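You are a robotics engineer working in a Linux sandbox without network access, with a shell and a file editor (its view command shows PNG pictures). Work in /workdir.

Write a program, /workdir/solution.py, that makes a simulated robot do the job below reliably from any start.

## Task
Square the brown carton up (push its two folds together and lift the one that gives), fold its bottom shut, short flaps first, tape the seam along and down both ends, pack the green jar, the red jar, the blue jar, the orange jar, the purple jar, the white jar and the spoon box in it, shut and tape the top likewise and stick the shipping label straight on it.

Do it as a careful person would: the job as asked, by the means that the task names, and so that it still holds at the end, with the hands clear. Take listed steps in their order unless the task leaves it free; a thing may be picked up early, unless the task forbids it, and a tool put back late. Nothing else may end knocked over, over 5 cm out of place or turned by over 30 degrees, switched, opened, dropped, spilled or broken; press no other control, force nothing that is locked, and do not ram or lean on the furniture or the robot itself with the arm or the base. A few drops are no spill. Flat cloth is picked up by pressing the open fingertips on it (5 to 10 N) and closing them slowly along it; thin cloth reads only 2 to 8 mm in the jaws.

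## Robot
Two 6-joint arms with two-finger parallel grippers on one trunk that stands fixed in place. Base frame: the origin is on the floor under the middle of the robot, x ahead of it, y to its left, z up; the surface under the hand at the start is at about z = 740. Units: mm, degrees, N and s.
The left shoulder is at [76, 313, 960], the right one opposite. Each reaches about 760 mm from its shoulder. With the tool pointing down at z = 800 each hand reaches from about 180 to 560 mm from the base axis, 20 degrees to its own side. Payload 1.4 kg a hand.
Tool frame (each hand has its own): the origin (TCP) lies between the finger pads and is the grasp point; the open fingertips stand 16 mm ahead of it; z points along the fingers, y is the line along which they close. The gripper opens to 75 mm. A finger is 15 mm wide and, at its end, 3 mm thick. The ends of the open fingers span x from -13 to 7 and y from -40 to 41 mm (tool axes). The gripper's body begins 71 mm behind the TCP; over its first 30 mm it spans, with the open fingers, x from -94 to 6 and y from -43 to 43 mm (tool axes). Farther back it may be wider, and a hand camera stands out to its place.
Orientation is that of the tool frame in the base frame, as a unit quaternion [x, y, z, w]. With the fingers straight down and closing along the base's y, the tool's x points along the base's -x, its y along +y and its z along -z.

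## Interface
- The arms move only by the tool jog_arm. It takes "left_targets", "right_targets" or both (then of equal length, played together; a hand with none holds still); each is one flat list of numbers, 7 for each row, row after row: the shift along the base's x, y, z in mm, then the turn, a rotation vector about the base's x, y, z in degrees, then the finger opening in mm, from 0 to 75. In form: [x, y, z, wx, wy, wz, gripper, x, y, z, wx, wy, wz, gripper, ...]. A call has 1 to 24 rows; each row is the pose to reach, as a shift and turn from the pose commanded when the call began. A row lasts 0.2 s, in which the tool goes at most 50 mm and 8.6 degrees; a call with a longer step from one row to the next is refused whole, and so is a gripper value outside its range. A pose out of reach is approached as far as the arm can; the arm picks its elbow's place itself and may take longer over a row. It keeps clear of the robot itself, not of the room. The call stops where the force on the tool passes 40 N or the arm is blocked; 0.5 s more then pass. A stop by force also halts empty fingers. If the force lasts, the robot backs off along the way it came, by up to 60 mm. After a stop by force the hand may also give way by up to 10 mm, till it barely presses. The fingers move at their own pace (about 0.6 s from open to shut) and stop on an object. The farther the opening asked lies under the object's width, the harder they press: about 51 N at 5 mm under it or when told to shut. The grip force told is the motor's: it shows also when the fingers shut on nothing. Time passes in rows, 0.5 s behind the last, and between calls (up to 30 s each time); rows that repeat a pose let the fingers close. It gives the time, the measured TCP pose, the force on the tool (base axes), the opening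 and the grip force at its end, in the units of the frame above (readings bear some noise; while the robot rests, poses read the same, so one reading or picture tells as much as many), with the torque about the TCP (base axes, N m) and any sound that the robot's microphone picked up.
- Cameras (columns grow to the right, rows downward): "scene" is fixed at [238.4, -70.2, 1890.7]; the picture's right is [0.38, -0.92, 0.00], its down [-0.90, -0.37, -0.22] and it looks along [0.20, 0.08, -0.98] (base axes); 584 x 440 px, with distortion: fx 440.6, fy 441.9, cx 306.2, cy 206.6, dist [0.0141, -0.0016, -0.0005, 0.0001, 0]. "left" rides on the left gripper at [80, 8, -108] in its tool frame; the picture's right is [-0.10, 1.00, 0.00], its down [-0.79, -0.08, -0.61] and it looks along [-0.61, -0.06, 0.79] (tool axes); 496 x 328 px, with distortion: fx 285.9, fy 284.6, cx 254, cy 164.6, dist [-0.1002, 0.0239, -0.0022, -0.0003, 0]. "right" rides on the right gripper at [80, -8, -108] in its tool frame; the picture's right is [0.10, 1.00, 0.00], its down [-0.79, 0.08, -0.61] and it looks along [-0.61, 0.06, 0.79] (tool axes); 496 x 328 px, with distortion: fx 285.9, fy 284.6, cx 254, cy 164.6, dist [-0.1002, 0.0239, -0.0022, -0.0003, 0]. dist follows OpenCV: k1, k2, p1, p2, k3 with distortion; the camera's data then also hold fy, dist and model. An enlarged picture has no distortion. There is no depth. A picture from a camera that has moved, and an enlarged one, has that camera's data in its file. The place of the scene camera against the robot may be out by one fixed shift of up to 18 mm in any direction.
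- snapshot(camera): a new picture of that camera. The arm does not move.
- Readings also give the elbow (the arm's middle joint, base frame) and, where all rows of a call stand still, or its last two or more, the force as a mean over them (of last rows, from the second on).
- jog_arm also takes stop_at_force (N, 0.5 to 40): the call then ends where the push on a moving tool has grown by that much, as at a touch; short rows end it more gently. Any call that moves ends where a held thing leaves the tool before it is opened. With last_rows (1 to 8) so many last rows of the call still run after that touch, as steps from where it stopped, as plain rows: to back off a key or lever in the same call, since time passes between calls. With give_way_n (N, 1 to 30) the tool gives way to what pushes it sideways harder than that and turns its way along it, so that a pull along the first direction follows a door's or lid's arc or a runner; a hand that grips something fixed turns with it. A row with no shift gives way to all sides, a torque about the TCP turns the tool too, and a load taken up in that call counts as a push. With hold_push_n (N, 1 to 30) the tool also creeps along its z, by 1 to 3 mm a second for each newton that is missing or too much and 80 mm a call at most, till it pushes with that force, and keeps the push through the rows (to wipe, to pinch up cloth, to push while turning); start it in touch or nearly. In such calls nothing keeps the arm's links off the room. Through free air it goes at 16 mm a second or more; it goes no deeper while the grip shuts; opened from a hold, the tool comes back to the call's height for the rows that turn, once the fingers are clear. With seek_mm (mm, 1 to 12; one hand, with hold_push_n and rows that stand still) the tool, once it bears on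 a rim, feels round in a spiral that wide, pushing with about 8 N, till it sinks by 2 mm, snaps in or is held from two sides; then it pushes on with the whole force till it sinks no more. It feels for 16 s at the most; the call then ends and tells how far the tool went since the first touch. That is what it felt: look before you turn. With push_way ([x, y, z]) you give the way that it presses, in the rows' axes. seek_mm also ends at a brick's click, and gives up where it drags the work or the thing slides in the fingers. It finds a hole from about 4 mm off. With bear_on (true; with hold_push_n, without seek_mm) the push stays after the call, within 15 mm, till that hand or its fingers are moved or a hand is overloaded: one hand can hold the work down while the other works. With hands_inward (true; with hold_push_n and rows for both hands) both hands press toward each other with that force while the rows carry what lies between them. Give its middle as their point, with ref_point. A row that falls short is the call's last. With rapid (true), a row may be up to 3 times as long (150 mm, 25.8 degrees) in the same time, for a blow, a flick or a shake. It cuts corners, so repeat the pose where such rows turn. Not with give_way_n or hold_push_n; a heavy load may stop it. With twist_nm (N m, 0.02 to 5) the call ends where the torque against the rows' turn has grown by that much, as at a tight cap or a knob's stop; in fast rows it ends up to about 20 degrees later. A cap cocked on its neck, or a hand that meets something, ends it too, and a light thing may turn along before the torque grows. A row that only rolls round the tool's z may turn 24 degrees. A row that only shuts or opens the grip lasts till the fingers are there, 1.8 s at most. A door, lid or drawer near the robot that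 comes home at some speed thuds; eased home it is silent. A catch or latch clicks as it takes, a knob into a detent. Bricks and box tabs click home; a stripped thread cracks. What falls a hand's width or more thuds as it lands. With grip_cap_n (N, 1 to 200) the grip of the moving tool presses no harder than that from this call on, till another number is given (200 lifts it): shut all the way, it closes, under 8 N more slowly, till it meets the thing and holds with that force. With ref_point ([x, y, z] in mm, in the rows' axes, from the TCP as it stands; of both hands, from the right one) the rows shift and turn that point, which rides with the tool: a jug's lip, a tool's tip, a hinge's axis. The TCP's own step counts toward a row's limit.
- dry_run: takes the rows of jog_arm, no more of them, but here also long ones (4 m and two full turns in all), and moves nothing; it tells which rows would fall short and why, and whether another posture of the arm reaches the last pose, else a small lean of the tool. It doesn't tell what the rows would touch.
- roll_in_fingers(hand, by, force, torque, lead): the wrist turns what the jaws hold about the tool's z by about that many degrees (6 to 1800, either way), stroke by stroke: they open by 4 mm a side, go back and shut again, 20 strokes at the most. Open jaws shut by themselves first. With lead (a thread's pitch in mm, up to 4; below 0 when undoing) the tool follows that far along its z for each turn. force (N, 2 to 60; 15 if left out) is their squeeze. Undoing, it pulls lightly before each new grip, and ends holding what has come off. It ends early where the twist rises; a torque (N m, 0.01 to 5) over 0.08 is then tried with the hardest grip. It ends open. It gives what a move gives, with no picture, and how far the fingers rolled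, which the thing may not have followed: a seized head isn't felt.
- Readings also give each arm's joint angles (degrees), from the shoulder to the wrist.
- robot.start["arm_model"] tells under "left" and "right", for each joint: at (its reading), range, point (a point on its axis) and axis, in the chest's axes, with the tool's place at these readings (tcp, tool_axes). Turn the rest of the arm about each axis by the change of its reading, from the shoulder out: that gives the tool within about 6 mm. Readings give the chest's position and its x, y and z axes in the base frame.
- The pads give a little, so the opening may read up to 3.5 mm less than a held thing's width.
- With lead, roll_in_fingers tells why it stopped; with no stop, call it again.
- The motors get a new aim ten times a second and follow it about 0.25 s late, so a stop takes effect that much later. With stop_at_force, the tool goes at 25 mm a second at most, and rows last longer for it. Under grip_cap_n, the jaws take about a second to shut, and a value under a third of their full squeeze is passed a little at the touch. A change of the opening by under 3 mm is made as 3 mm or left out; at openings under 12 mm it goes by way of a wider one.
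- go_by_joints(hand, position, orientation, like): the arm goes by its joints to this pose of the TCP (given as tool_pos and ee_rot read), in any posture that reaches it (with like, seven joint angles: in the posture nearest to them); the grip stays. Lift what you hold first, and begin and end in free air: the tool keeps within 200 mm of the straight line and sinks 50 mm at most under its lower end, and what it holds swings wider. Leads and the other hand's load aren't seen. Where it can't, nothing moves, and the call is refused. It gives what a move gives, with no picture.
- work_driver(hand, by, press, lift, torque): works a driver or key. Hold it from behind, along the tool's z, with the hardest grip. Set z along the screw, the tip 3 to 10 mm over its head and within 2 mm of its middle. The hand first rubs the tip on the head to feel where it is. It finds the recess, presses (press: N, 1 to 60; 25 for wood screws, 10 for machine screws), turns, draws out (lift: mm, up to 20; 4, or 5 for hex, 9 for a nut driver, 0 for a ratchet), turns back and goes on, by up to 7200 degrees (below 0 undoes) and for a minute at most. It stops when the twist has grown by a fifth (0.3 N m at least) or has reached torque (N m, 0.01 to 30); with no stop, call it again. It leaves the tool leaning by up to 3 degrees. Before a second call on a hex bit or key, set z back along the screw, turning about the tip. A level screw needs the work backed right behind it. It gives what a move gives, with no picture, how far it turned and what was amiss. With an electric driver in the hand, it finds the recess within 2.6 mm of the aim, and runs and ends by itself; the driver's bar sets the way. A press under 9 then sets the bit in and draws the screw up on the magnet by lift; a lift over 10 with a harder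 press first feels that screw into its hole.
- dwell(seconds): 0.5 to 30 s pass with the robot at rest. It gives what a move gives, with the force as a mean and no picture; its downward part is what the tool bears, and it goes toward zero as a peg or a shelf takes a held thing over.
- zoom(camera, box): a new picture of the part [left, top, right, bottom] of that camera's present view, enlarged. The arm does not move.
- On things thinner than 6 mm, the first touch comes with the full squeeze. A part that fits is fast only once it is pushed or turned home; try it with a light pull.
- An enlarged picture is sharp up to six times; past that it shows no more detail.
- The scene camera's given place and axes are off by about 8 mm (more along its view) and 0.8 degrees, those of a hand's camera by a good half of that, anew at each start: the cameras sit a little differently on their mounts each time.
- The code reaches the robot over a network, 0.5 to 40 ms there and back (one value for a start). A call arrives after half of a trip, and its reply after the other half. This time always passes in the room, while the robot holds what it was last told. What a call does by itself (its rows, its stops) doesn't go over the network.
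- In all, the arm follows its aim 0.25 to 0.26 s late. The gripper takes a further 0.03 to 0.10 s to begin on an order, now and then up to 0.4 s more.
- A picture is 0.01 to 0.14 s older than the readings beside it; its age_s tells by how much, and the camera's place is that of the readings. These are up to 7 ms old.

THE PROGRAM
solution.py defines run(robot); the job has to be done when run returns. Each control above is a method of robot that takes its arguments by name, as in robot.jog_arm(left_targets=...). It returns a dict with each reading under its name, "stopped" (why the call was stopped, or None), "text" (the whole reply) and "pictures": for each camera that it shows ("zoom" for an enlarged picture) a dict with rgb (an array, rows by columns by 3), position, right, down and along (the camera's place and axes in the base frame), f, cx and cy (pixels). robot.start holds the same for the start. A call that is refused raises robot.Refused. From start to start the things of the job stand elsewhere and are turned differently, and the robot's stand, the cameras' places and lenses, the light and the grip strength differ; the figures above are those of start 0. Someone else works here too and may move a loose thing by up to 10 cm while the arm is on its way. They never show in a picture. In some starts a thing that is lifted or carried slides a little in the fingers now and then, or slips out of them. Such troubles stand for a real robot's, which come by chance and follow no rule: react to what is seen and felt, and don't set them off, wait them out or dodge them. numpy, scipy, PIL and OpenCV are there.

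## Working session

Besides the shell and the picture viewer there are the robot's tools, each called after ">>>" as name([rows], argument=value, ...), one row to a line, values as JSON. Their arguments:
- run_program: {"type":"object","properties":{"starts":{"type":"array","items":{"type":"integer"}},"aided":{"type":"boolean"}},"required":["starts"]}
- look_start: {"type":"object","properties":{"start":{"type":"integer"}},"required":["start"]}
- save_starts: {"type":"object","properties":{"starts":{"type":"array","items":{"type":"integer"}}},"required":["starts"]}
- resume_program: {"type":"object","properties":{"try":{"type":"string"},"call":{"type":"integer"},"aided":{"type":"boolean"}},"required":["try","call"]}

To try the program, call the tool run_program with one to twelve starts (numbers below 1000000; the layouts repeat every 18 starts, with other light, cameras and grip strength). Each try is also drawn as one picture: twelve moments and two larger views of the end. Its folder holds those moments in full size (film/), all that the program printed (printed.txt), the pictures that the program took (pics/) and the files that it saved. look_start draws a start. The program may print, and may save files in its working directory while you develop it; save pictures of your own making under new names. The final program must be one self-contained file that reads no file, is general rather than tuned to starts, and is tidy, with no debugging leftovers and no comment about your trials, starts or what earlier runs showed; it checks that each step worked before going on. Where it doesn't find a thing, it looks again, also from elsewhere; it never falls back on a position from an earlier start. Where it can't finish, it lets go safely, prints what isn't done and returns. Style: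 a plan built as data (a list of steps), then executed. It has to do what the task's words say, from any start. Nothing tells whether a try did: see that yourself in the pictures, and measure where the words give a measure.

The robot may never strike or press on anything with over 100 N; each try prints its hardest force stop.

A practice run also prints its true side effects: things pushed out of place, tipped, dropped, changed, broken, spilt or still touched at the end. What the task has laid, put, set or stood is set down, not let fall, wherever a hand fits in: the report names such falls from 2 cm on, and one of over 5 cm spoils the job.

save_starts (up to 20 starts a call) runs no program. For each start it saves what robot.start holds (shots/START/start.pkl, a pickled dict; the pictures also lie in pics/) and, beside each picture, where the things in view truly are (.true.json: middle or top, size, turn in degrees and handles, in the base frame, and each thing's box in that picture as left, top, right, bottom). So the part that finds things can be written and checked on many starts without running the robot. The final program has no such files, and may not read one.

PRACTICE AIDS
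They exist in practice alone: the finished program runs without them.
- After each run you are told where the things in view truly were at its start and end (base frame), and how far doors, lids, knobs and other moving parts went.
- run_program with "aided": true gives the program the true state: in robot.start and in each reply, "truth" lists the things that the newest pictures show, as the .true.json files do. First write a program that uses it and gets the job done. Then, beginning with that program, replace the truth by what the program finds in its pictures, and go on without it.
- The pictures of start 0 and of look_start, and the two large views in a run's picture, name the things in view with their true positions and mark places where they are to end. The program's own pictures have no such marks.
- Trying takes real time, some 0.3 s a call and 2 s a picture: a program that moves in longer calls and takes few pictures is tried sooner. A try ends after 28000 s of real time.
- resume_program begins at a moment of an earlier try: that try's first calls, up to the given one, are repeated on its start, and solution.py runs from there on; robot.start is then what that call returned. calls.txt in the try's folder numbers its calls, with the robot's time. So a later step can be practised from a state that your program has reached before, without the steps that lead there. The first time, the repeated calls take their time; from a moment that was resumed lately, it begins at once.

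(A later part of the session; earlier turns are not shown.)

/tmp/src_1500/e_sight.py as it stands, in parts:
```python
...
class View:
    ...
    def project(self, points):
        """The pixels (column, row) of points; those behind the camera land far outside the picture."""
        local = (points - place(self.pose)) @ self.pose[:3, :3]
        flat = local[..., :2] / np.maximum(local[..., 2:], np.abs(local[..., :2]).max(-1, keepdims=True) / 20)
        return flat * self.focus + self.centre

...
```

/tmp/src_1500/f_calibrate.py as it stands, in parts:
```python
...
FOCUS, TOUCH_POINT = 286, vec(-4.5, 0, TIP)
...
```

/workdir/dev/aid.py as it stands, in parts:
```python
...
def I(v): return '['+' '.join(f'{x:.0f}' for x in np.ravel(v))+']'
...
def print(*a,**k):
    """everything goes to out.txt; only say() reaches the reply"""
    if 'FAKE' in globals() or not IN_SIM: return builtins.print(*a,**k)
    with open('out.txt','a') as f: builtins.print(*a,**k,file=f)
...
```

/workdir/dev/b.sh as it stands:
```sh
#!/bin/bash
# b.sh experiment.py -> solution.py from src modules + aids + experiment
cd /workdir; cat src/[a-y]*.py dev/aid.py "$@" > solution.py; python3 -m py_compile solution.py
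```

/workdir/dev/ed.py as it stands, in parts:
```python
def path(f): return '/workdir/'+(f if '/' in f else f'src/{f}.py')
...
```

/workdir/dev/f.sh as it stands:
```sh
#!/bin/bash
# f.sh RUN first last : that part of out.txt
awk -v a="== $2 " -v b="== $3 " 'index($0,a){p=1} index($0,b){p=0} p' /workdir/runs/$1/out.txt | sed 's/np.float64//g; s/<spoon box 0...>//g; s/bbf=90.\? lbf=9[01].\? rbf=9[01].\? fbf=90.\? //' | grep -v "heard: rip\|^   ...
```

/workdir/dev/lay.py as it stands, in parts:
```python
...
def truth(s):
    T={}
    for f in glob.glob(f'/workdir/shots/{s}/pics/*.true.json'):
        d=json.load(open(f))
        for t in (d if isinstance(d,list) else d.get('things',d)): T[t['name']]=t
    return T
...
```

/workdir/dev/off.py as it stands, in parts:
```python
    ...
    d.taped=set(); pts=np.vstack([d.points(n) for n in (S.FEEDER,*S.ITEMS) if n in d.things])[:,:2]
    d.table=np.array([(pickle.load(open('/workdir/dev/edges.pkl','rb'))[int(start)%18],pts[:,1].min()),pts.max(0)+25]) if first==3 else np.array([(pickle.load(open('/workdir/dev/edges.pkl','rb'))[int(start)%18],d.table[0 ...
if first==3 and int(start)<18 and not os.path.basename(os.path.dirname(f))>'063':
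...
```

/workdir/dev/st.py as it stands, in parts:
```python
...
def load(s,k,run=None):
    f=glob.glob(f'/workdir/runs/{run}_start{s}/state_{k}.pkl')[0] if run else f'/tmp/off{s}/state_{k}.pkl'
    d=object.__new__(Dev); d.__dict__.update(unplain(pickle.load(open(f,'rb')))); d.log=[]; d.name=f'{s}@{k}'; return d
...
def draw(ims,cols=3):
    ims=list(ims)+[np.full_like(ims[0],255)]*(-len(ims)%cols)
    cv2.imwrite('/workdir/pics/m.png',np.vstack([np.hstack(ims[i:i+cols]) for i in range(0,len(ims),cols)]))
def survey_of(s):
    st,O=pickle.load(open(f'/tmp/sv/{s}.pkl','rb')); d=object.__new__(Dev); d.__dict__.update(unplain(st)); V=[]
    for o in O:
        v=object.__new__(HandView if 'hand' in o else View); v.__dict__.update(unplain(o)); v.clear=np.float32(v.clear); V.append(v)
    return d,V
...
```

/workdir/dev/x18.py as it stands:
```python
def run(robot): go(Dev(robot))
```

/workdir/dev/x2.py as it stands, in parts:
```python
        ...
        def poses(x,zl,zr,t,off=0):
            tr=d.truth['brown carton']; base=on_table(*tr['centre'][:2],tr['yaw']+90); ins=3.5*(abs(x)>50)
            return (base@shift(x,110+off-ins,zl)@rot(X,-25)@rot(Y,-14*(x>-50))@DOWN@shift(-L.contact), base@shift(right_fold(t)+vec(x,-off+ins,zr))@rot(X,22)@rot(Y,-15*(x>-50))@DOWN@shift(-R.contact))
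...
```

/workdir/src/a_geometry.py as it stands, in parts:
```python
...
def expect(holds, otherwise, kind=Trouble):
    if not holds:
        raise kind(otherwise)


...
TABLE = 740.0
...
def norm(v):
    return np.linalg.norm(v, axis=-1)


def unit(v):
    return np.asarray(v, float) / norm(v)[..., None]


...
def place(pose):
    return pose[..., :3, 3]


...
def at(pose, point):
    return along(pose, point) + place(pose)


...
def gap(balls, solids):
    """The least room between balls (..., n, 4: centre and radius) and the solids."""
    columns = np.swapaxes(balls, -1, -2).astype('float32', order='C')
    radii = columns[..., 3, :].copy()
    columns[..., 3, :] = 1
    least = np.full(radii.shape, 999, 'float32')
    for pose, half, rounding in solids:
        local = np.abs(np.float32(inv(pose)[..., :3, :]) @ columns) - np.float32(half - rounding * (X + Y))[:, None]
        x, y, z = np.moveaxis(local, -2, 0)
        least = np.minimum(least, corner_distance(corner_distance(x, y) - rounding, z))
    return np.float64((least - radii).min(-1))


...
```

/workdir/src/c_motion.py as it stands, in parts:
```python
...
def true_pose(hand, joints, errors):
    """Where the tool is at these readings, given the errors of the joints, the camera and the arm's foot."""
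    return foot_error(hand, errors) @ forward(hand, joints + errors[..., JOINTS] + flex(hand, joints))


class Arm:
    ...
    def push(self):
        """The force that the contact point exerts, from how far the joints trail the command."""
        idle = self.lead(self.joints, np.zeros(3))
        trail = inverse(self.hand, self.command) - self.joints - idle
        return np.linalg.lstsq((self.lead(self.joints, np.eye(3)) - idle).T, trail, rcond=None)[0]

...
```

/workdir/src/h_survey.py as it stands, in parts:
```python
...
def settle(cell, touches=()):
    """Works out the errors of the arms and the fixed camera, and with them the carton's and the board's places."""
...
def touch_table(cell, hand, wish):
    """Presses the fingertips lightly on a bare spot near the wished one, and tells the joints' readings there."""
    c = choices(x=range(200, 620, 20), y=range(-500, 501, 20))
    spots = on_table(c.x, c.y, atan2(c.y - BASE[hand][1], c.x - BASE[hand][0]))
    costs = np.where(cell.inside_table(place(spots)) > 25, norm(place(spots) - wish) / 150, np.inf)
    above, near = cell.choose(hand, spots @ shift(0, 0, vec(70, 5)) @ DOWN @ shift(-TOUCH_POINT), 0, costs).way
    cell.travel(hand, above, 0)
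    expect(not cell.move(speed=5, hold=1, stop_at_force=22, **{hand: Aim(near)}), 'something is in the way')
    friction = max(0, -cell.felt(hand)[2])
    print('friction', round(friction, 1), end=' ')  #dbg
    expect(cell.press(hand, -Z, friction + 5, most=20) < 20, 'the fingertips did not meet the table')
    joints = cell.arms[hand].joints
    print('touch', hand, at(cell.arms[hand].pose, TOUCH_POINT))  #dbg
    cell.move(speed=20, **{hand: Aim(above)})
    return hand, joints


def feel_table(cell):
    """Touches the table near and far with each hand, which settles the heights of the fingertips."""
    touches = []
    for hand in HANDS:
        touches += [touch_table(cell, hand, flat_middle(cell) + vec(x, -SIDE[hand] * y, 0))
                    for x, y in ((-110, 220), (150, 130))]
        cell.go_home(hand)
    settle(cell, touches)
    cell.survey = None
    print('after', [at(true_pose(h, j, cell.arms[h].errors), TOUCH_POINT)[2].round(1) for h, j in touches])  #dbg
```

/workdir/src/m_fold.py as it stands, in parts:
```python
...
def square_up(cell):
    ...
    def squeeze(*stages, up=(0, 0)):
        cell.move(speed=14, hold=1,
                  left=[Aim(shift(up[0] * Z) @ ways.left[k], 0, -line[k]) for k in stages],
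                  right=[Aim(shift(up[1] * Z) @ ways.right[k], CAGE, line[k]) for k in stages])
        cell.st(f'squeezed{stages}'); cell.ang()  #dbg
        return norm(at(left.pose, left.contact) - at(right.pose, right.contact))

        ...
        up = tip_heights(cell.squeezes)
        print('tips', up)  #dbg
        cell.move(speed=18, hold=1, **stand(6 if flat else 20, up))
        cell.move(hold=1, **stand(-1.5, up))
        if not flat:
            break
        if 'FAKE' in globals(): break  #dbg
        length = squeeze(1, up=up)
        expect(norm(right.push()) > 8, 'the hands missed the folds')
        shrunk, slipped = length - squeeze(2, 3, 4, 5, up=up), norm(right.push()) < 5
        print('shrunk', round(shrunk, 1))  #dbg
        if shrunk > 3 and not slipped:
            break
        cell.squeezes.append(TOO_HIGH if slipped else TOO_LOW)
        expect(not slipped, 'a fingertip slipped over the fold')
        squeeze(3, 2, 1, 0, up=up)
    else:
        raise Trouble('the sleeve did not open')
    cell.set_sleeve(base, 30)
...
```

View /workdir/pics/m.png

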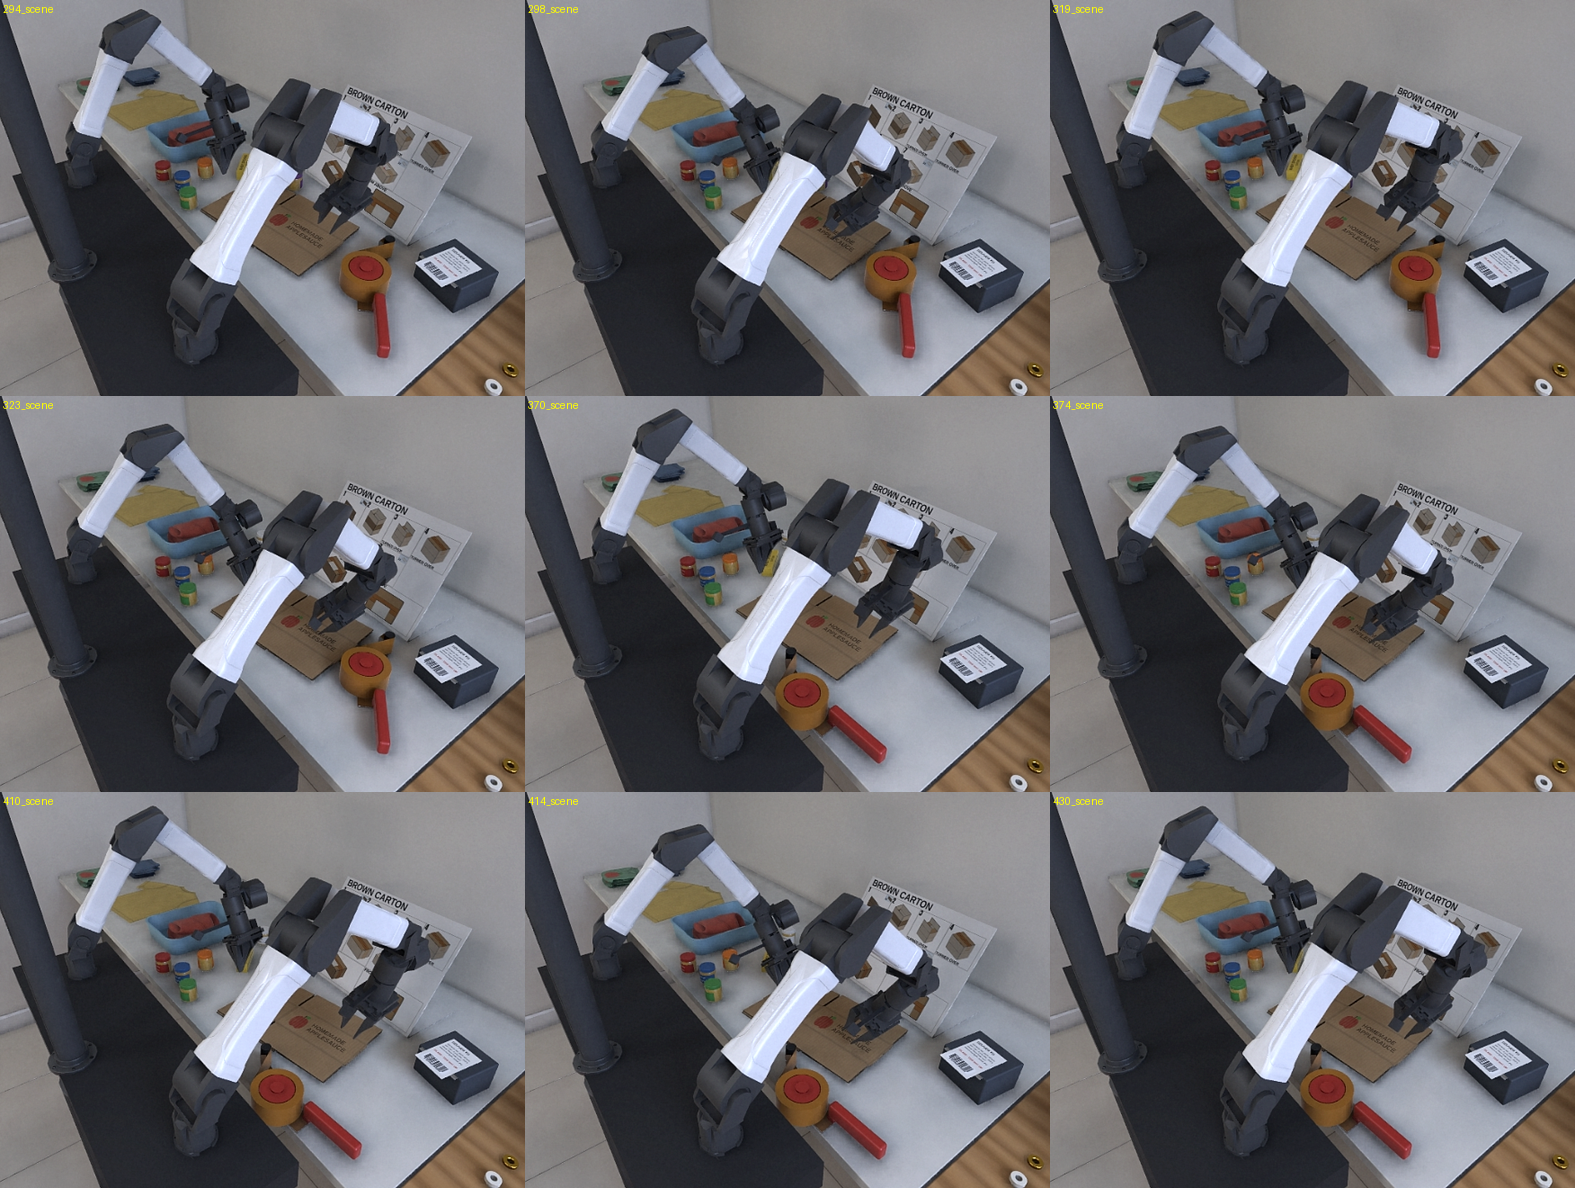

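```bash
cd /workdir; for f in runs/06[489]_start*/out.txt; do echo -n "$(echo $f | cut -c6-16) "; grep -h "touch \|after \[" $f | sed 's/np.float64//g; s/friction //; s/touch //; s/<carton [0-9.]*>//; s/left//; s/right//' | tr -s ' \n' ' ' | cut -c1-150; echo " tips: $(grep -o 'tips (.*' $f | sed 's/np.float64//g; s/tips//' | tr -d '\n ')"; done | grep -v "^$"; cat src/c_motion.py
```

```text
064_start20 0.7 [299.2 260.3 738.5] 0.5 [499.8 280.5 736.6] 0.8 [ 300.1 -160. 739.6] 0.6 [ 359.9 -159.4 739.2] after [(739.5), (738.6), (739.4), (738.9)] 
 tips: 
064_start23 0.6 [359.3 100. 738.3] 0.3 [479.8 99.7 737.6] 0.6 [ 359.4 -338.9 738.4] 0.5 [ 398.6 -339.5 738.3] after [(739.3), (739.0), (739.2), (738.9)] 
 tips: 
064_start24 0.9 [299.4 158.3 738.5] 0.6 [499.9 180.7 736.8] 0.6 [ 299.7 -400.5 738.7] 0.3 [ 518.6 -218.9 736.3] after [(739.4), (739.1), (739.2), (738.9)] 
 tips: 
064_start25 0.7 [299.5 260.1 739.5] 0.4 [460.1 59.9 736.7] 2.7 [ 280.4 -399.4 745.3] 0.4 [ 459.2 -199.8 736.6] after [(740.5), (739.1), (741.9), (738.1)] 
 tips: 
064_start26 0.4 [339.2 200.1 738. ] 0.4 [498.3 200.5 736.9] 0.4 [ 299.9 -219.2 739. ] 0.6 [ 499.6 -180.5 737.5] after [(739.2), (739.2), (739.2), (739.0)] 
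 tips: 
064_start34 0.5 [419.9 160. 737.6] 0.5 [419. 160.5 737.3] 0.6 [ 379.7 -280.1 739.5] 0.7 [ 439.2 -280.3 739.3] after [(739.1), (739.2), (739.4), (739.3)] 
 tips: 
064_start35 0.5 [339.4 219.9 738. ] 0.4 [479.7 160.5 736.8] 0.8 [ 300.7 -220.4 738.5] 0.7 [ 459.7 -120.3 736.9] after [(739.5), (739.1), (739.4), (739.1)] 
 tips: 
064_start36 0.9 [359.6 99.6 738.9] 0.3 [460.2 100.2 738.2] 0.6 [ 360. -339.8 739.1] 0.6 [ 379.5 -340.1 739. ] after [(739.4), (739.0), (739.4), (739.0)] 
 tips: 
064_start39 0.6 [280.2 439.3 738.2] 0.7 [459.4 319.8 736.3] 0.7 [258.8 -79.9 739. ] 0.4 [399.6 19.8 737.4] after [(739.4), (739.1), (739.5), (739.2)] 
 tips: 
064_start51 0.8 [340.3 60.6 738.3] 0.6 [459.6 100.2 737.5] 0.7 [ 340.8 -319.4 739.2] 0.4 [ 440.2 -439.2 738.1] after [(739.5), (738.6), (739.6), (738.7)] 
 tips: 
068_start54 0.5 [358.7 99.8 738.9] 0.5 [459.7 100.9 737.9] 0.8 [ 359.4 -340.5 739.1] 0.8 [ 379.5 -340.1 739. ] after [(739.6), (738.9), (739.5), (739.1)] 
 tips: (0,(0.0))
068_start56 0.8 [298.8 260.6 739. ] 0.7 [499.8 280.8 737.8] 0.3 [ 299.8 -159.5 739.5] 0.6 [ 359.3 -160. 738.7] after [(739.5), (739.1), (739.4), (739.2)] 
 tips: (0,(0.0))
068_start57 0.7 [279.9 440. 737.8] 0.9 [459.1 320.5 735.9] 0.6 [258.9 -79.9 738.4] 0.3 [399.5 19.6 737.3] after [(739.3), (738.9), (739.2), (739.3)] 
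 tips: (0,(0.0))(-0.5,(-1.4))(0,(-0.7))(1.5,(-1.4))(0,(-0.7))(-0.5,(0.7))(0,(2.0999999999999996))(1.5,(3.4999999999999996))
068_start59 0.8 [359.4 121. 738.5] 0.5 [479.6 100.6 737.7] 0.7 [ 359.1 -339.2 739.2] 0.5 [ 400. -320.2 739.3] after [(739.6), (738.8), (739.2), (739.3)] 
 tips: (0,(0.0))(-0.5,(1.4))
068_start61 0.4 [299.2 260.5 739.7] 0.4 [459.3 60.1 736.2] 0.7 [ 279.3 -379.3 738. ] 0.5 [ 459.3 -200.2 736.2] after [(739.7), (738.8), (739.1), (739.0)] 
 tips: (0,(0.0))
068_start62 0.7 [339.1 199.9 738.1] 0.5 [499.4 199.9 737.1] 0.5 [ 299.7 -219.2 738.9] 0.4 [ 500.1 -179.8 737.3] after [(739.3), (739.2), (739.2), (738.9)] 
 tips: (0,(0.0))
068_start66 0.6 [319.7 199.7 738.2] 0.4 [499.7 180.4 736.9] 0.7 [ 298.9 -239.8 739.4] 0 [ 518.9 -220.6 737.1] after [(739.3), (739.0), (739.5), (738.9)] 
 tips: (0,(0.0))
068_start69 0.8 [339.5 60.9 738.1] 0.4 [459. 101.1 737.7] 0.7 [ 339.9 -320.6 738.7] 0.5 [ 439.6 -440.4 738.4] after [(739.5), (738.8), (739.2), (739.1)] 
 tips: (0,(0.0))
068_start70 0.4 [419.7 160.3 737.9] 0.3 [460. 140.1 737.4] 0.8 [ 379.9 -280.2 739.5] 0.3 [ 440.3 -280.2 739.4] after [(739.1), (739.2), (739.4), (739.2)] 
 tips: (0,(0.0))
068_start71 0.4 [339. 219.6 738.5] 0.7 [479.9 160.4 737.1] 0.7 [ 300.1 -219.9 738.5] 0.2 [ 459.9 -119.8 737.4] after [(739.4), (739.2), (739.3), (739.2)] 
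 tips: (0,(0.0))
069_start72 0.9 [359.1 100.5 738.6] 0.5 [459.5 101.2 737.3] 0.5 [ 360.2 -340.6 739.5] 0.5 [ 379.9 -340. 739.2] after [(739.5), (738.9), (739.4), (739.2)] 
 tips: (0,(0.0))
069_start73 0.5 [358.6 200. 738.4] 0.6 [440.4 200.3 738.1] 0.7 [ 339.9 -240.1 739. ] 0.6 [ 460.8 -361. 745.1] after [(739.8), (739.3), (737.9), (741.8)] 
 tips: (0,(0.0))(0,(0.0))(0,(0.0))(0,(0.0))(0,(0.0))(0,(0.0))
069_start75 0.7 [280.2 440.1 738.6] 0.6 [419.8 220.2 736.8] 0.6 [258.8 -80.4 738.6] 0.4 [398.9 19.8 737.8] after [(739.5), (738.8), (739.3), (739.4)] 
 tips: (0,(0.0))
069_start76 0.7 [319.2 179.8 738.4] 0.6 [519.3 201. 736.3] 0.4 [ 319.8 -239.4 740.1] 0.7 [ 379.6 -240.1 739.3] after [(739.7), (738.6), (739.4), (739.2)] 
 tips: (0,(0.0))
069_start81 0.7 [359.5 279.6 738.2] 0.4 [479.7 400.7 737.8] 0.5 [ 319.3 -120.6 739.2] 0.8 [ 340.4 -120.8 739.2] after [(739.3), (739.2), (739.1), (739.4)] 
 tips: (0,(0.0))(-0.5,(1.4))
069_start82 0.7 [299.9 259.7 737.6] 0.5 [459.4 180.4 735.8] 0.6 [ 299.5 -241. 738.2] 0.7 [438.5 -59.7 736.1] after [(739.3), (739.0), (739.4), (738.8)] 
 tips: (0,(0.0))
069_start83 0.4 [359.1 260. 738.3] 0.3 [539.2 300.9 736.5] 0.4 [ 360.1 -140.9 739.4] 0.5 [ 400. -140.4 739. ] after [(739.8), (738.4), (739.0), (739.3)] 
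 tips: (0,(0.0))
069_start86 0.5 [420.5 179.3 738. ] 0.5 [519.4 200.2 737.6] 0.5 [ 380.1 -241. 739.2] 0.7 [ 438.6 -240.5 738.2] after [(739.4), (738.9), (739.5), (738.7)] 
 tips: (0,(0.0))
069_start87 0.6 [339.2 59.8 738.2] 0.6 [458.3 100.3 737.4] 0.7 [ 339.6 -320. 738.6] 0.6 [ 438.9 -440.3 738.1] after [(739.3), (738.8), (739.5), (738.8)] 
 tips: (0,(0.0))(-0.5,(1.4))
069_start88 0.5 [419.5 160.6 738. ] 0.6 [420. 160.7 738. ] 0.8 [ 380.3 -280.5 739.4] 0.6 [ 439.5 -279.4 739. ] after [(739.0), (739.3), (739.3), (739.2)] 
 tips: (0,(0.0))
# ---------------------------------------------------------------------------------------------
# Moving the arms. Aims are true poses; the errors of the readings and the give of the soft
# joints under a load or a wanted push are made up for in the commands.
# ---------------------------------------------------------------------------------------------

Aim = namedtuple('Aim', 'pose opening force', defaults=(None, (0, 0, 0)))
Option = namedtuple('Option', 'merit number way opening')
FULL_GRIP = 200
Load = namedtuple('Load', 'name way opening grasp width weight middle balls grip', defaults=(FULL_GRIP,))
NO_LOAD = Load(None, None, 0, np.eye(4), 0, 0, 0 * Z, np.zeros((0, 4)))
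GUN, FEEDER, LABEL = 'tape gun', 'label feeder', 'label'
ROWS_PER_CALL, ROW_SHIFT, ROW_TURN = 24, 48, 8.3
GOOD, FAIR = 1.6, 1.0
HOME = vec(-10, -5, 95, 70, 90, 0)
TRUNK_FRONT = 156
TRUNK = [block(np.eye(4), (-200, -490, 780), (TRUNK_FRONT, 490, 856)), drum(shift(-80, 0, 850), 68, 1000)]
MOUNTS = [drum(shift(base - 110 * Z), 56, 162) for base in BASE.values()]


JOINTS, CAMERA, FOOT = slice(0, 6), slice(6, 12), slice(12, 18)
USUAL_ERRORS = np.r_[np.zeros(16), -0.7, 0]


def foot_error(hand, errors):
    return shift(BASE[hand]) @ twist(errors[..., FOOT]) @ shift(-BASE[hand])


def true_pose(hand, joints, errors):
    """Where the tool is at these readings, given the errors of the joints, the camera and the arm's foot."""
    return foot_error(hand, errors) @ forward(hand, joints + errors[..., JOINTS] + flex(hand, joints))


class Arm:
    """One arm: what it reads, what it was told, and how its readings err."""

    def __init__(self, hand, reply):
        self.hand, self.errors, self.load, self.contact = hand, USUAL_ERRORS, NO_LOAD, TIP * Z
        self.read(reply)
        self.opening, self.mount = 75, inv(self.reading) @ camera_pose(reply['pictures'][hand])
        self.sight = HandView(self, reply['pictures'][hand])
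        self.accept()
        self.stopped = False

    def read(self, reply):
        self.joints = np.delete(np.array(reply[self.hand + '_joint angles'], float), 2)
        self.reading = shift(reply[self.hand + '_tool_pos'])
        self.reading[:3, :3] = Rotation.from_quat(reply[self.hand + '_ee_rot']).as_matrix()
        self.width = reply[self.hand + '_width']

    def accept(self):
        """After a stop the robot takes the measured pose as the commanded one."""
        self.command, self.aim, self.force, self.stopped = self.reading, self.pose, np.zeros(3), True

    @property
    def pose(self):
        rounding = place(self.reading) - place(forward(self.hand, self.joints))
        return shift(rounding) @ true_pose(self.hand, self.joints, self.errors)

    def joints_for(self, pose):
        return inverse(self.hand, inv(foot_error(self.hand, self.errors)) @ pose) - self.errors[JOINTS]

    def pose_for(self, joints):
        return foot_error(self.hand, self.errors) @ forward(self.hand, joints + self.errors[JOINTS])

    def lead(self, joints, force):
        """How far the command must lead the joints to bear the load and push with this force."""
        frames = link_frames(self.hand, joints)
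        tool = frames[5] @ shift(WRIST_TO_TCP)
        torque = (joint_torques(self.hand, frames, at(tool, self.contact), force)
                  + joint_torques(self.hand, frames, at(tool @ inv(self.load.grasp), self.load.middle), self.load.weight * Z))
        return np.degrees(torque / STIFFNESS)

    def command_for(self, pose, force):
        joints = self.joints_for(pose)
        joints = joints - flex(self.hand, joints)
        expect((joints > JOINT_LOW - 2).all() and (joints < JOINT_HIGH + 2).all(), f'the {self.hand} arm cannot reach')
        return forward(self.hand, np.clip(joints + self.lead(joints, force), JOINT_LOW + 0.3, JOINT_HIGH - 0.3))

    def push(self):
        """The force that the contact point exerts, from how far the joints trail the command."""
        idle = self.lead(self.joints, np.zeros(3))
        trail = inverse(self.hand, self.command) - self.joints - idle
        return np.linalg.lstsq((self.lead(self.joints, np.eye(3)) - idle).T, trail, rcond=None)[0]

    def trunk_room(self, joints):
        """The room from the trunk as the robot itself reckons it, by its readings."""
        return gap(arm_balls(self.hand, forward(self.hand, joints), 75)[..., 3:, :], TRUNK + MOUNTS) - 14

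    def balls(self, pose=None, opening=None):
        pose = self.aim if pose is None else pose
        own = arm_balls(self.hand, pose, self.opening if opening is None else opening)
        return np.concatenate([own, carried(pose @ inv(self.load.grasp), self.load.balls)], -2)


class Cell:
    """The robot in its room."""

    def __init__(self, robot):
        self.robot = robot
        self.arms = {hand: Arm(hand, robot.start) for hand in HANDS}
        self.things = {'table': [block(np.eye(4), (-300, -1500, 600), (1500, 1500, TABLE))], 'robot': TRUNK}
        self.flat, self.sleeve, self.opened, self.squeezes = None, None, FLAT_ANGLE, []
        self.box, self.or_else, self.upper, self.lower, self.bottom_up = None, [], UPRIGHT, UPRIGHT, False
        self.poses, self.packed, self.handled, self.lost, self.taped, self.sounds = {}, {}, set(), set(), set(), ''
        self.gun_home = self.board = self.table = self.scene = self.survey = None
        self.scene_error, self.views, self.doubted = np.eye(4), [], {}

    def call(self, control, **arguments):
        reply = getattr(self.robot, control)(**arguments)
        self.sounds += ' '.join(re.findall('heard.*', reply['text']))
        if 'left_joint angles' in reply:
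            for arm in self.arms.values():
                arm.read(reply)
        return reply

    def set_box(self, pose=None, upper=None):
        """Notes where the box is and how its flaps stand; a box that is turned over swaps its two ends."""
        self.box = self.box if pose is None else pose
        self.upper = self.upper if upper is None else tuple(upper)
        if self.box[2, 2] < -0.5:
            self.box, self.upper, self.lower = self.box @ rot(X, 180), self.lower, self.upper
            self.bottom_up = not self.bottom_up
        self.things['carton'] = box_solids(self.box, self.upper, self.lower)

    def set_sleeve(self, base, angle):
        self.sleeve, self.opened, self.things['carton'] = base, angle, sleeve_solids(base, angle)

    def set_thing(self, name, pose):
        solids = gun_solids(pose) if name == GUN else feeder_solids(pose) if name == FEEDER else item_solids(name, pose)
        self.poses[name], self.things[name] = pose, solids

    def points(self, name):
        return np.vstack([corners(solid) for solid in self.things[name]])

    def inside_table(self, points):
        """How far points lie inside the part of the table that is known: from its edge to the farthest things."""
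        return np.minimum(points[..., :2] - self.table[0], self.table[1] - points[..., :2]).min(-1)

    def supposed(self, without=(), box=None, upper=None):
        """A copy to plan with: without some things, or with the box or its flaps set otherwise."""
        cell = copy.copy(self)
        cell.things = {name: solids for name, solids in self.things.items() if name not in without}
        cell.poses, cell.or_else = dict(self.poses), []
        if box is not None or upper is not None:
            cell.set_box(box, upper)
        return cell

    def solids(self, *without):
        return [solid for name, parts in self.things.items() if name not in without for solid in parts]

    def move(self, speed=30, hold=0, stop_at_force=None, grip_cap_n=None, **ways):
        """Takes each named hand through its aims, in step with the other, at `speed` mm a row.

        Tells whether a touch ended the move; any other stop is trouble.
        """
        ways = {hand: [way] if isinstance(way, Aim) else list(way) for hand, way in ways.items()}
        now = {hand: Aim(self.arms[hand].aim, self.arms[hand].opening, self.arms[hand].force)
               for hand in ways}
        rows = []
        for aims in zip(*ways.values()):
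            goal = {hand: Aim(now[hand].pose if aim.pose is None else aim.pose,
                              now[hand].opening if aim.opening is None else aim.opening,
                              np.asarray(aim.force, float)) for hand, aim in zip(ways, aims)}
            count = max(max(norm(place(goal[hand].pose) - place(now[hand].pose)) / speed,
                            norm(turn_between(now[hand].pose, goal[hand].pose)) / min(7.5, speed / 3),
                            norm(goal[hand].force - now[hand].force) / 4, 1) for hand in ways)
            for share in np.linspace(0, 1, int(count + 0.99) + 1)[1:]:
                rows.append({hand: Aim(blend(now[hand].pose, goal[hand].pose, share), goal[hand].opening,
                                       now[hand].force + share * (goal[hand].force - now[hand].force))
                             for hand in ways})
            now = goal
        return self.play(rows + rows[-1:] * hold, stop_at_force=stop_at_force, grip_cap_n=grip_cap_n)

    def play(self, rows, **options):
        """Sends rows of aims to the robot, adding rows wherever a step would be too long."""
        hands = list(rows[0])
        commands, last = [], {hand: self.arms[hand].command for hand in hands}
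        for row in rows:
            goal = {hand: self.arms[hand].command_for(aim.pose, aim.force) for hand, aim in row.items()}
            count = max(max(norm(place(goal[hand]) - place(last[hand])) / ROW_SHIFT,
                            norm(turn_between(last[hand], goal[hand])) / ROW_TURN) for hand in hands)
            commands += [(row, {hand: blend(last[hand], goal[hand], share) for hand in hands})
                         for share in np.linspace(0, 1, int(count) + 2)[1:]]
            last = goal
        options = {name: value for name, value in options.items() if value}
        for first in range(0, len(commands), ROWS_PER_CALL):
            part = commands[first:first + ROWS_PER_CALL]
            for hand in hands:
                start = self.arms[hand].command
                options[hand + '_targets'] = [
                    float(number) for row, poses in part for number in
                    (*place(poses[hand] - start), *turn_between(start, poses[hand]), row[hand].opening)]
            reply = self.call('jog_arm', **options)
            row, poses = part[-1]
            for hand in hands:
                arm = self.arms[hand]
                (arm.aim, arm.opening, arm.force), arm.command = row[hand], poses[hand]
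            if reply['stopped'] or re.search('commanded pose is now|out of reach', reply['text']):
                for hand in hands:
                    self.arms[hand].accept()
                if 'stop_at_force' in options and not re.search('limit|left the tool', str(reply['stopped'])):
                    return True
                raise Trouble(reply['stopped'] or 'an arm fell short of its aim')
        return False

    def felt(self, hand):
        """The mean force that a resting hand exerts on its surroundings, less what it carries."""
        reply = self.call('dwell', seconds=0.6)
        return -np.array(reply[hand + '_mean force']) - self.arms[hand].load.weight * Z

    def press(self, hand, direction, force, most=20):
        """Creeps on in this direction until the hand presses with the force; tells how far it went."""
        arm, gone = self.arms[hand], 0
        while gone < most and (missing := force - self.felt(hand) @ direction) > 0:
            step = np.clip(missing / 3, 0.7, 2)
            gone += step
            self.move(**{hand: Aim(shift(step * direction) @ arm.aim, None, arm.force)})
        return gone

    def catch_up(self, hand, direction):
        """Where the contact point has been held back from its aim, goes on in this direction till it is there."""
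        arm = self.arms[hand]
        goal = at(arm.aim, arm.contact)
        for _ in range(3):
            behind = (goal - at(arm.pose, arm.contact)) @ direction
            print('behind', round(behind, 1), end=' ')  #dbg
            if behind < 6:
                break
            self.move(speed=8, hold=1, **{hand: Aim(shift(min(behind, 10) * direction) @ arm.aim, None, arm.force)})

    def grip(self, hand, opening, force=None):
        arm = self.arms[hand]
        self.move(hold=3, grip_cap_n=force, **{hand: Aim(None, opening, arm.force)})
        return arm.width

    def room(self, hand, poses, opening, without=(), touched=(), pushed=()):
        """Joint room (degrees) and free room (mm) of ways (n, k, 4, 4) for one hand.

        Things named in `without` are left out. The fingertips may reach the solids in `touched`,
        the whole fingers those in `pushed`.
        """
        arm = self.arms[hand]
        joints = arm.joints_for(poses)
        joint = joint_room(joints).min(-1)
        free, opening = np.full(len(poses), -99.0), np.broadcast_to(opening, poses.shape[:2])
        solids, near = self.solids('table', *without), [*touched, *self.things['table']]
        for part in portions(np.flatnonzero(joint > 3), 400 // poses.shape[1]):
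            tools = poses[part]
            body = body_balls(hand, inverse(hand, tools))
            free[part] = np.min([gap(body, [*solids, *near, *pushed]), arm.trunk_room(joints[part]),
                                 gap(carried(tools, finger_balls(opening[part])), solids),
                                 3 * gap(carried(tools, finger_balls(opening[part], 6)), near)], 0).min(-1)
        return joint, free

    def options(self, hand, poses, opening, cost=0, **scene):
        """The feasible ones of several ways (n, k, 4, 4) for one hand, the best first."""
        merits = merit(*self.room(hand, poses, opening, **scene)) - np.ravel(cost)
        opening = np.broadcast_to(opening, poses.shape[:2])
        return [Option(merits[n], n, poses[n], opening[n]) for n in np.argsort(-merits) if np.isfinite(merits[n])]

    def pair(self, left=None, right=None):
        """The best options for two hands that keep apart, and their merit; a hand with none stands still."""
        options = {hand: given[:40] if given is not None else
                   [Option(2.3, 0, self.arms[hand].aim[None], self.arms[hand].opening)]
                   for hand, given in zip(HANDS, (left, right))}
        balls = {hand: [arm_balls(hand, option.way, option.opening) for option in options[hand]] for hand in HANDS}
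        sums = sorted(((weakest(a.merit, b.merit), i, j) for i, a in enumerate(options['left'])
                       for j, b in enumerate(options['right'])), reverse=True)
        record, picks = -np.inf, None
        for total, i, j in sums[:600]:
            if total <= record:
                break
            apart = arms_apart(balls['left'][i], balls['right'][j]).min()
            if apart > 6 and (score := total - max(0, 0.7 - apart / 35)) > record:
                record, picks = score, {'left': options['left'][i], 'right': options['right'][j]}
        return record, picks

    def choose(self, hand, poses, opening, cost=0, **scene):
        """The best of several ways for one hand, with the other standing still."""
        return best(self.pair(**{hand: self.options(hand, poses, opening, cost, **scene)}))[hand]

    def travel(self, hand, pose, opening=None, without=()):
        """Takes a hand to a pose by a way that keeps clear of everything known, slowly where that is near."""
        arm = self.arms[hand]
        opening = arm.opening if opening is None else opening
        solids, other = self.solids(*without), self.arms[OTHER[hand]].balls()

        def clearance(joints):
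            balls = arm.balls(arm.pose_for(joints), max(opening, arm.opening))
            return np.min([gap(balls, solids), arms_apart(balls, other) - 5, arm.trunk_room(joints)], 0)

        ends = np.array([arm.aim, pose])
        raised = shift(0, 0, vec(0, 50, 110, 190))[:, None] @ ends
        backed = ends @ shift(0, 0, vec(-40, -100))[:, None]
        plain = np.vstack([arm.joints_for(np.concatenate([raised, backed]).reshape(-1, 4, 4)), HOME])
        for wanted, count in ((30, 25), (15, 25), (5, 25), (5, 150)):
            corners = find_way(scatter(plain, count), clearance, wanted)
            if corners is not None:
                break
        expect(corners is not None, f'no free way for the {hand} arm')
        rows = []
        for a, b in zip(corners, corners[1:]):
            joints = np.linspace(a, b, 30)
            poses, pace = arm.pose_for(joints), np.clip(0.8 * clearance(joints), 9, 25 if arm.load.weight else 40)
            spans = np.maximum(norm(np.diff(place(poses), axis=0)) / pace[1:],
                               norm(turn_between(poses[:-1], poses[1:])) / np.minimum(pace[1:] / 3, 7.5))
            times = np.r_[0, np.cumsum(spans + 1e-6)]
            shares = np.interp(np.linspace(0, times[-1], int(times[-1]) + 2)[1:], times, np.linspace(0, 1, 30))
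            poses = arm.pose_for(a + (b - a) * np.r_[shares, 1][:, None])
            rows += [{hand: Aim(step, opening, np.zeros(3))} for step in poses]
        self.play(rows)

    def go_home(self, *hands):
        for hand in hands:
            self.travel(hand, self.arms[hand].pose_for(HOME))
            if self.arms[hand].stopped:
                self.renew_command(hand)

    def renew_command(self, hand):
        """Gives the command as a whole pose: rows only tell changes, and a stop leaves it in doubt."""
        arm = self.arms[hand]
        before = place(arm.reading - arm.command), turn_between(arm.command, arm.reading)  #dbg
        self.call('go_by_joints', hand=hand, position=place(arm.command).tolist(),
                  orientation=Rotation.from_matrix(arm.command[:3, :3]).as_quat().tolist(),
                  like=np.insert(arm.joints, 2, 0).tolist())
        print('renewed', hand, *before, place(arm.reading - arm.command), turn_between(arm.command, arm.reading))  #dbg
        arm.stopped = False


def scatter(nodes, count):
    """These joint-space nodes, with more of them round the first two and between those and the home posture."""
    middles = np.array([nodes[0], nodes[1], *[(nodes[0] + nodes[1] + HOME) / 3] * 3, (nodes[0] + nodes[1]) / 2])
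    spread = np.random.default_rng(0).normal(0, vec(10, 10, 25, 25, 25, 15)[:, None], (count, 6, 6))
    return np.vstack([nodes, *(middles + spread)])


def find_way(nodes, clearance, wanted):
    """The shortest chain of joint-space nodes from node 0 to node 1 that has enough room.

    Near the two ends, which may lie close to things, the room only has to grow steadily.
    """
    weights, ends = vec(1, 1, 1, 0.5, 0.5, 0.3), nodes[:2]
    at_ends, checked = clearance(ends) - 3, set()

    def roomy(joints):
        from_ends = norm((joints[:, None] - ends) * weights)
        return clearance(joints) >= np.minimum(wanted, (at_ends + from_ends * wanted / 12).min(-1))

    nodes = np.vstack([ends, nodes[2:][(joint_room(nodes[2:]) > 4) & roomy(nodes[2:])]])
    lengths = norm((nodes[:, None] - nodes) * weights)
    costs = 10 + lengths + lengths ** 2 * len(nodes) / 50000
    for _ in range(100 + len(nodes)):
        total, before = sparse.csgraph.dijkstra(costs, indices=1, return_predecessors=True)
        if not np.isfinite(total[0]):
            return None
        chain = [0]
        while chain[-1] != 1:
            chain.append(before[chain[-1]])
        edges = set(zip(chain, chain[1:])) - checked
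        blocked = [(a, b) for a, b in edges if not roomy(np.linspace(nodes[a], nodes[b], 5 + int(lengths[a, b] / 1.5))).all()]
        if not blocked:
            return nodes[chain]
        checked |= edges
        for a, b in blocked:
            costs[a, b] = costs[b, a] = np.inf
    return None


def merit(joint, free):
    """How good a way with this joint room and free room is; about 2 where both are ample."""
    score = np.interp(joint, (3, 6, 12), (-0.5, 0.5, 1)) + np.minimum(free / 15, 1)
    score = score + (np.minimum(joint, 30) + np.minimum(free, 40)) / 300
    return np.where((joint > 3) & (free > 0), score, -np.inf)


def varied(spots, costs):
    """Gives poses with their costs, the cheapest first, but turning away from those already given."""
    order = costs.copy()
    for _ in spots:
        number = np.argmin(order)
        yield spots[number], costs[number]
        apart = norm(place(spots - spots[number])) + 3 * norm(turn_between(spots, spots[number]))
        order += np.where(apart < 1, np.inf, 0.4 * np.exp(-(apart / 45) ** 2))


def weakest(*merits):
    """The merit of several ways that are all needed."""
    return (min(merits) + sum(merits) / len(merits)) / 2


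def top(scored):
    """The (merit, plan) pair with the highest merit."""
    return max(scored, key=lambda entry: entry[0], default=(-np.inf, None))


def best(*scored):
    score, plan = top(scored)
    expect(np.isfinite(score), 'there is no room for the hands', NoRoom)
    return plan
```

```bash
cd /workdir; cat > /tmp/e.py <<'E'
import sys; sys.path.insert(0,'/workdir/dev'); from ed import *
sub('m_fold',"""        expect(norm(right.push()) > 8, 'the hands missed the folds')
        shrunk, slipped = length - squeeze(2, 3, 4, 5, up=up), norm(right.push()) < 5
""","""        shrunk = length - squeeze(2, 3, 4, 5, up=up) if norm(right.push()) > 5 else 0
        slipped = norm(right.push()) <= 5
""")
sub('h_survey',"""    settle(cell, touches)
    cell.survey = None""","""    settle(cell, [(hand, joints) for hand, joints in touches
                  if at(true_pose(hand, joints, cell.arms[hand].errors), TOUCH_POINT)[2] < TABLE + 2.5])
    cell.survey = None""")
sub('h_survey','''"""Touches the table near and far with each hand, which settles the heights of the fingertips."""''','''"""Touches the table near and far with each hand, which settles the fingertips' heights; a touch too early is left out."""''')
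E
python3 /tmp/e.py; W=250 dev/f.sh 069_start83 14 15 | head -12; grep -h "white jar 0" runs/06[489]*/out.txt | sed 's/.*green jar/g/; s/ jar//g; s/==.*//' | tr '\n' '|'; grep "white" runs/069*/out.txt | grep -v "== " | cut -c1-150; python3 - <<'E'
import sys; sys.path.insert(0,'/workdir/dev')
from st import *
d=load(83,14,'069'); print(d.n, I(place(d.poses['white jar'])), d.truth['white jar']['centre'])
E
```

```text
== 14 pack the white jar [call 705 t=1302 real 1696 cpu 180 mem 280]
pack the white jar: the white jar is not to be seen
     lw=89 rw=89? ltf=-50 rtf=-50? [483 108 787] y-93 t90
<box 0.63 skew 1>seen [-50 -2 -52 -1]   box [399 110 789] [87] err [-1 -1 -2] yaw 0.4     lw=89 rw=89? ltf=-50 rtf=-50? [483 108 787] y-93 t90
pack the white jar: the white jar is not to be seen
     lw=89 rw=89? ltf=-50 rtf=-50? [483 108 787] y-93 t90
<box 0.63 skew -0>seen [-52 -2 -52 -1]   box [399 108 789] [87] err [0 -1 -2] yaw 0.4     lw=89 rw=89? ltf=-50 rtf=-50? [483 108 787] y-93 t90
pack the white jar: the white jar is not to be seen
     lw=89 rw=89? ltf=-50 rtf=-50? [483 108 787] y-93 t90
<box 0.64 skew 0>seen [-51 -2 -52 -1]   box [399 108 789] [87] err [0 -1 -2] yaw 0.4     lw=89 rw=89? ltf=-50 rtf=-50? [483 108 787] y-93 t90
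pack the white jar: the white jar is not to be seen
     lw=89 rw=89? ltf=-50 rtf=-50? [483 108 787] y-93 t90
g 0.9 red 0.91 blue 0.83 orange 0.94 purple 0.87 white 0.53 <spoon box 0.88>|g 0.79 red 0.87 blue 0.88 orange 0.81 purple 0.79 white 0.62 <spoon box 0.98>|g 0.79 red 0.65 blue 0.86 orange 0.93 purple 0.78 white 0.64 <spoon box 0.99>|g 0.85 red 0.86 blue 0.87 orange 0.87 purple 0.72 white 0.49 <spoon box 0.98>|g 0.86 red 0.85 blue 0.86 orange 0.77 purple 0.79 white 0.7 <spoon box 0.98>|g 0.84 red 0.85 blue 0.79 orange 0.83 purple 0.8 white 0.52 <spoon box 0.97>|g 0.9 red 0.9 blue 0.8 orange 0.85 purple 0.69 white 0.68 <spoon box 0.99>|g 0.91 red 0.89 blue 0.85 orange 0.86 purple 0.78 white 0.67 <spoon box 0.98>|g 0.89 red 0.91 blue 0.85 orange 0.83 purple 0.83 white 0.63 <spoon box 0.98>|g 0.85 red 0.83 blue 0.9 orange 0.85 purple 0.87 white 0.58 <spoon box 0.99>|g 0.9 red 0.89 blue 0.81 orange 0.86 purple 0.79 white 0.64 <spoon box 0.98>|g 0.89 red 0.86 blue 0.72 orange 0.93 purple 0.87 white 0.53 <spoon box 0.86>|g 0.84 red 0.92 blue 0.85 orange 0.81 purple 0.8 white 0.64 <spoon box 0.98>|g 0.8 red 0.86 blue 0.86 orange 0.78 purple 0.76 white 0.59 <spoon box 0.97>|g 0.82 red 0.87 blue 0.9 orange 0.87 purple 0.77 white 0.6 <spoon box 0.98>|g 0.83 red 0.83 blue 0.86 orange 0.79 purple 0.77 white 0.71 <spoon box 0.98>|g 0.9 red 0.91 blue 0.87 orange 0.91 purple 0.88 white 0.54 <spoon box 0.98>|g 0.77 red 0.9 blue 0.92 orange 0.88 purple 0.9 white 0.59 <spoon box 0.99>|g 0.86 red 0.88 blue 0.7 orange 0.77 purple 0.76 white 0.6 <spoon box 0.98>|g 0.78 red 0.85 blue 0.78 orange 0.88 purple 0.69 white 0.75 <spoon box 0.99>|g 0.91 red 0.89 blue 0.82 orange 0.82 purple 0.78 white 0.71 <spoon box 0.98>|g 0.81 red 0.86 blue 0.86 orange 0.93 purple 0.78 white 0.45 <spoon box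 0.99>|g 0.83 red 0.89 blue 0.86 orange 0.82 purple 0.85 white 0.66 <spoon box 0.98>|g 0.81 red 0.48 blue 0.86 orange 0.73 purple 0.87 white 0.71 <spoon box 0.99>|g 0.91 red 0.85 blue 0.9 orange 0.83 purple 0.83 white 0.7 <spoon box 0.99>|g 0.86 red 0.9 blue 0.88 orange 0.86 purple 0.79 white 0.66 <spoon box 0.98>|g 0.94 red 0.92 blue 0.89 orange 0.94 purple 0.76 white 0.63 <spoon box 0.98>|g 0.78 red 0.85 blue 0.81 orange 0.74 purple 0.79 white 0.6 <spoon box 0.99>|g 0.84 red 0.84 blue 0.9 orange 0.82 purple 0.87 white 0.55 <spoon box 0.99>|g 0.85 red 0.85 blue 0.78 orange 0.81 purple 0.78 white 0.63 <spoon box 0.97>|runs/069_start75/out.txt:pack white jar Hold(lean=16, offset=0, depth=10) 2.22 1.74
runs/069_start75/out.txt:pack the white jar: the white jar is no longer where it was
runs/069_start75/out.txt:pack white jar Hold(lean=16, offset=0, depth=10) 2.22 1.74
runs/069_start76/out.txt:pack white jar Hold(lean=16, offset=0, depth=10) 2.23 1.76
runs/069_start82/out.txt:pack white jar Hold(lean=16, offset=0, depth=10) 2.21 1.75
runs/069_start83/out.txt:pack the white jar: the white jar is not to be seen
runs/069_start83/out.txt:pack the white jar: the white jar is not to be seen
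runs/069_start83/out.txt:pack the white jar: the white jar is not to be seen
runs/069_start83/out.txt:pack the white jar: the white jar is not to be seen
runs/069_start83/out.txt:pack the white jar: the white jar is not to be seen
runs/069_start83/out.txt:pack the white jar: the white jar is not to be seen
runs/069_start87/out.txt:pack white jar Hold(lean=24, offset=0, depth=10) 2.14 1.59
runs/069_start88/out.txt:pack white jar Hold(lean=16, offset=0, depth=10) 2.23 1.68
runs/069_start88/out.txt:pack the white jar: the white jar is no longer where it was
runs/069_start88/out.txt:pack white jar Hold(lean=16, offset=0, depth=10) 2.23 1.68
705 [234 547 740] [545.0, 448.0, 768.0]
```

```bash
cd /workdir; dev/b.sh dev/x18.py; cat > /tmp/a.py <<'E'
import sys; sys.path.insert(0,'/workdir/dev')
from st import *
d,V=survey_of(83)
ims=[]
for P in ((234,547,796),(552,448,796)):
    P=np.array(P,float); L=[]
    for v in V:
        p=v.project(P)
        if 20<p[0]<476 and 20<p[1]<308 and v.clear[int(p[1]),int(p[0])]>0: L.append((unit(place(v.pose)-P)[2],v,p))
    L.sort(key=lambda x:-x[0]); print(len(L),[round(x[0],2) for x in L])
    for _,v,p in (L+[L[-1]]*8)[:8]:
        im=cv2.getRectSubPix(v.rgb,(90,90),tuple(map(float,p))); ims.append(cv2.resize(im,(180,180),interpolation=cv2.INTER_CUBIC)[...,::-1])
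draw(ims,8)
E
python3 /tmp/a.py
```

```text
1 [np.float64(0.91)]
5 [np.float64(1.0), np.float64(0.93), np.float64(0.88), np.float64(0.69), np.float64(0.28)]
```

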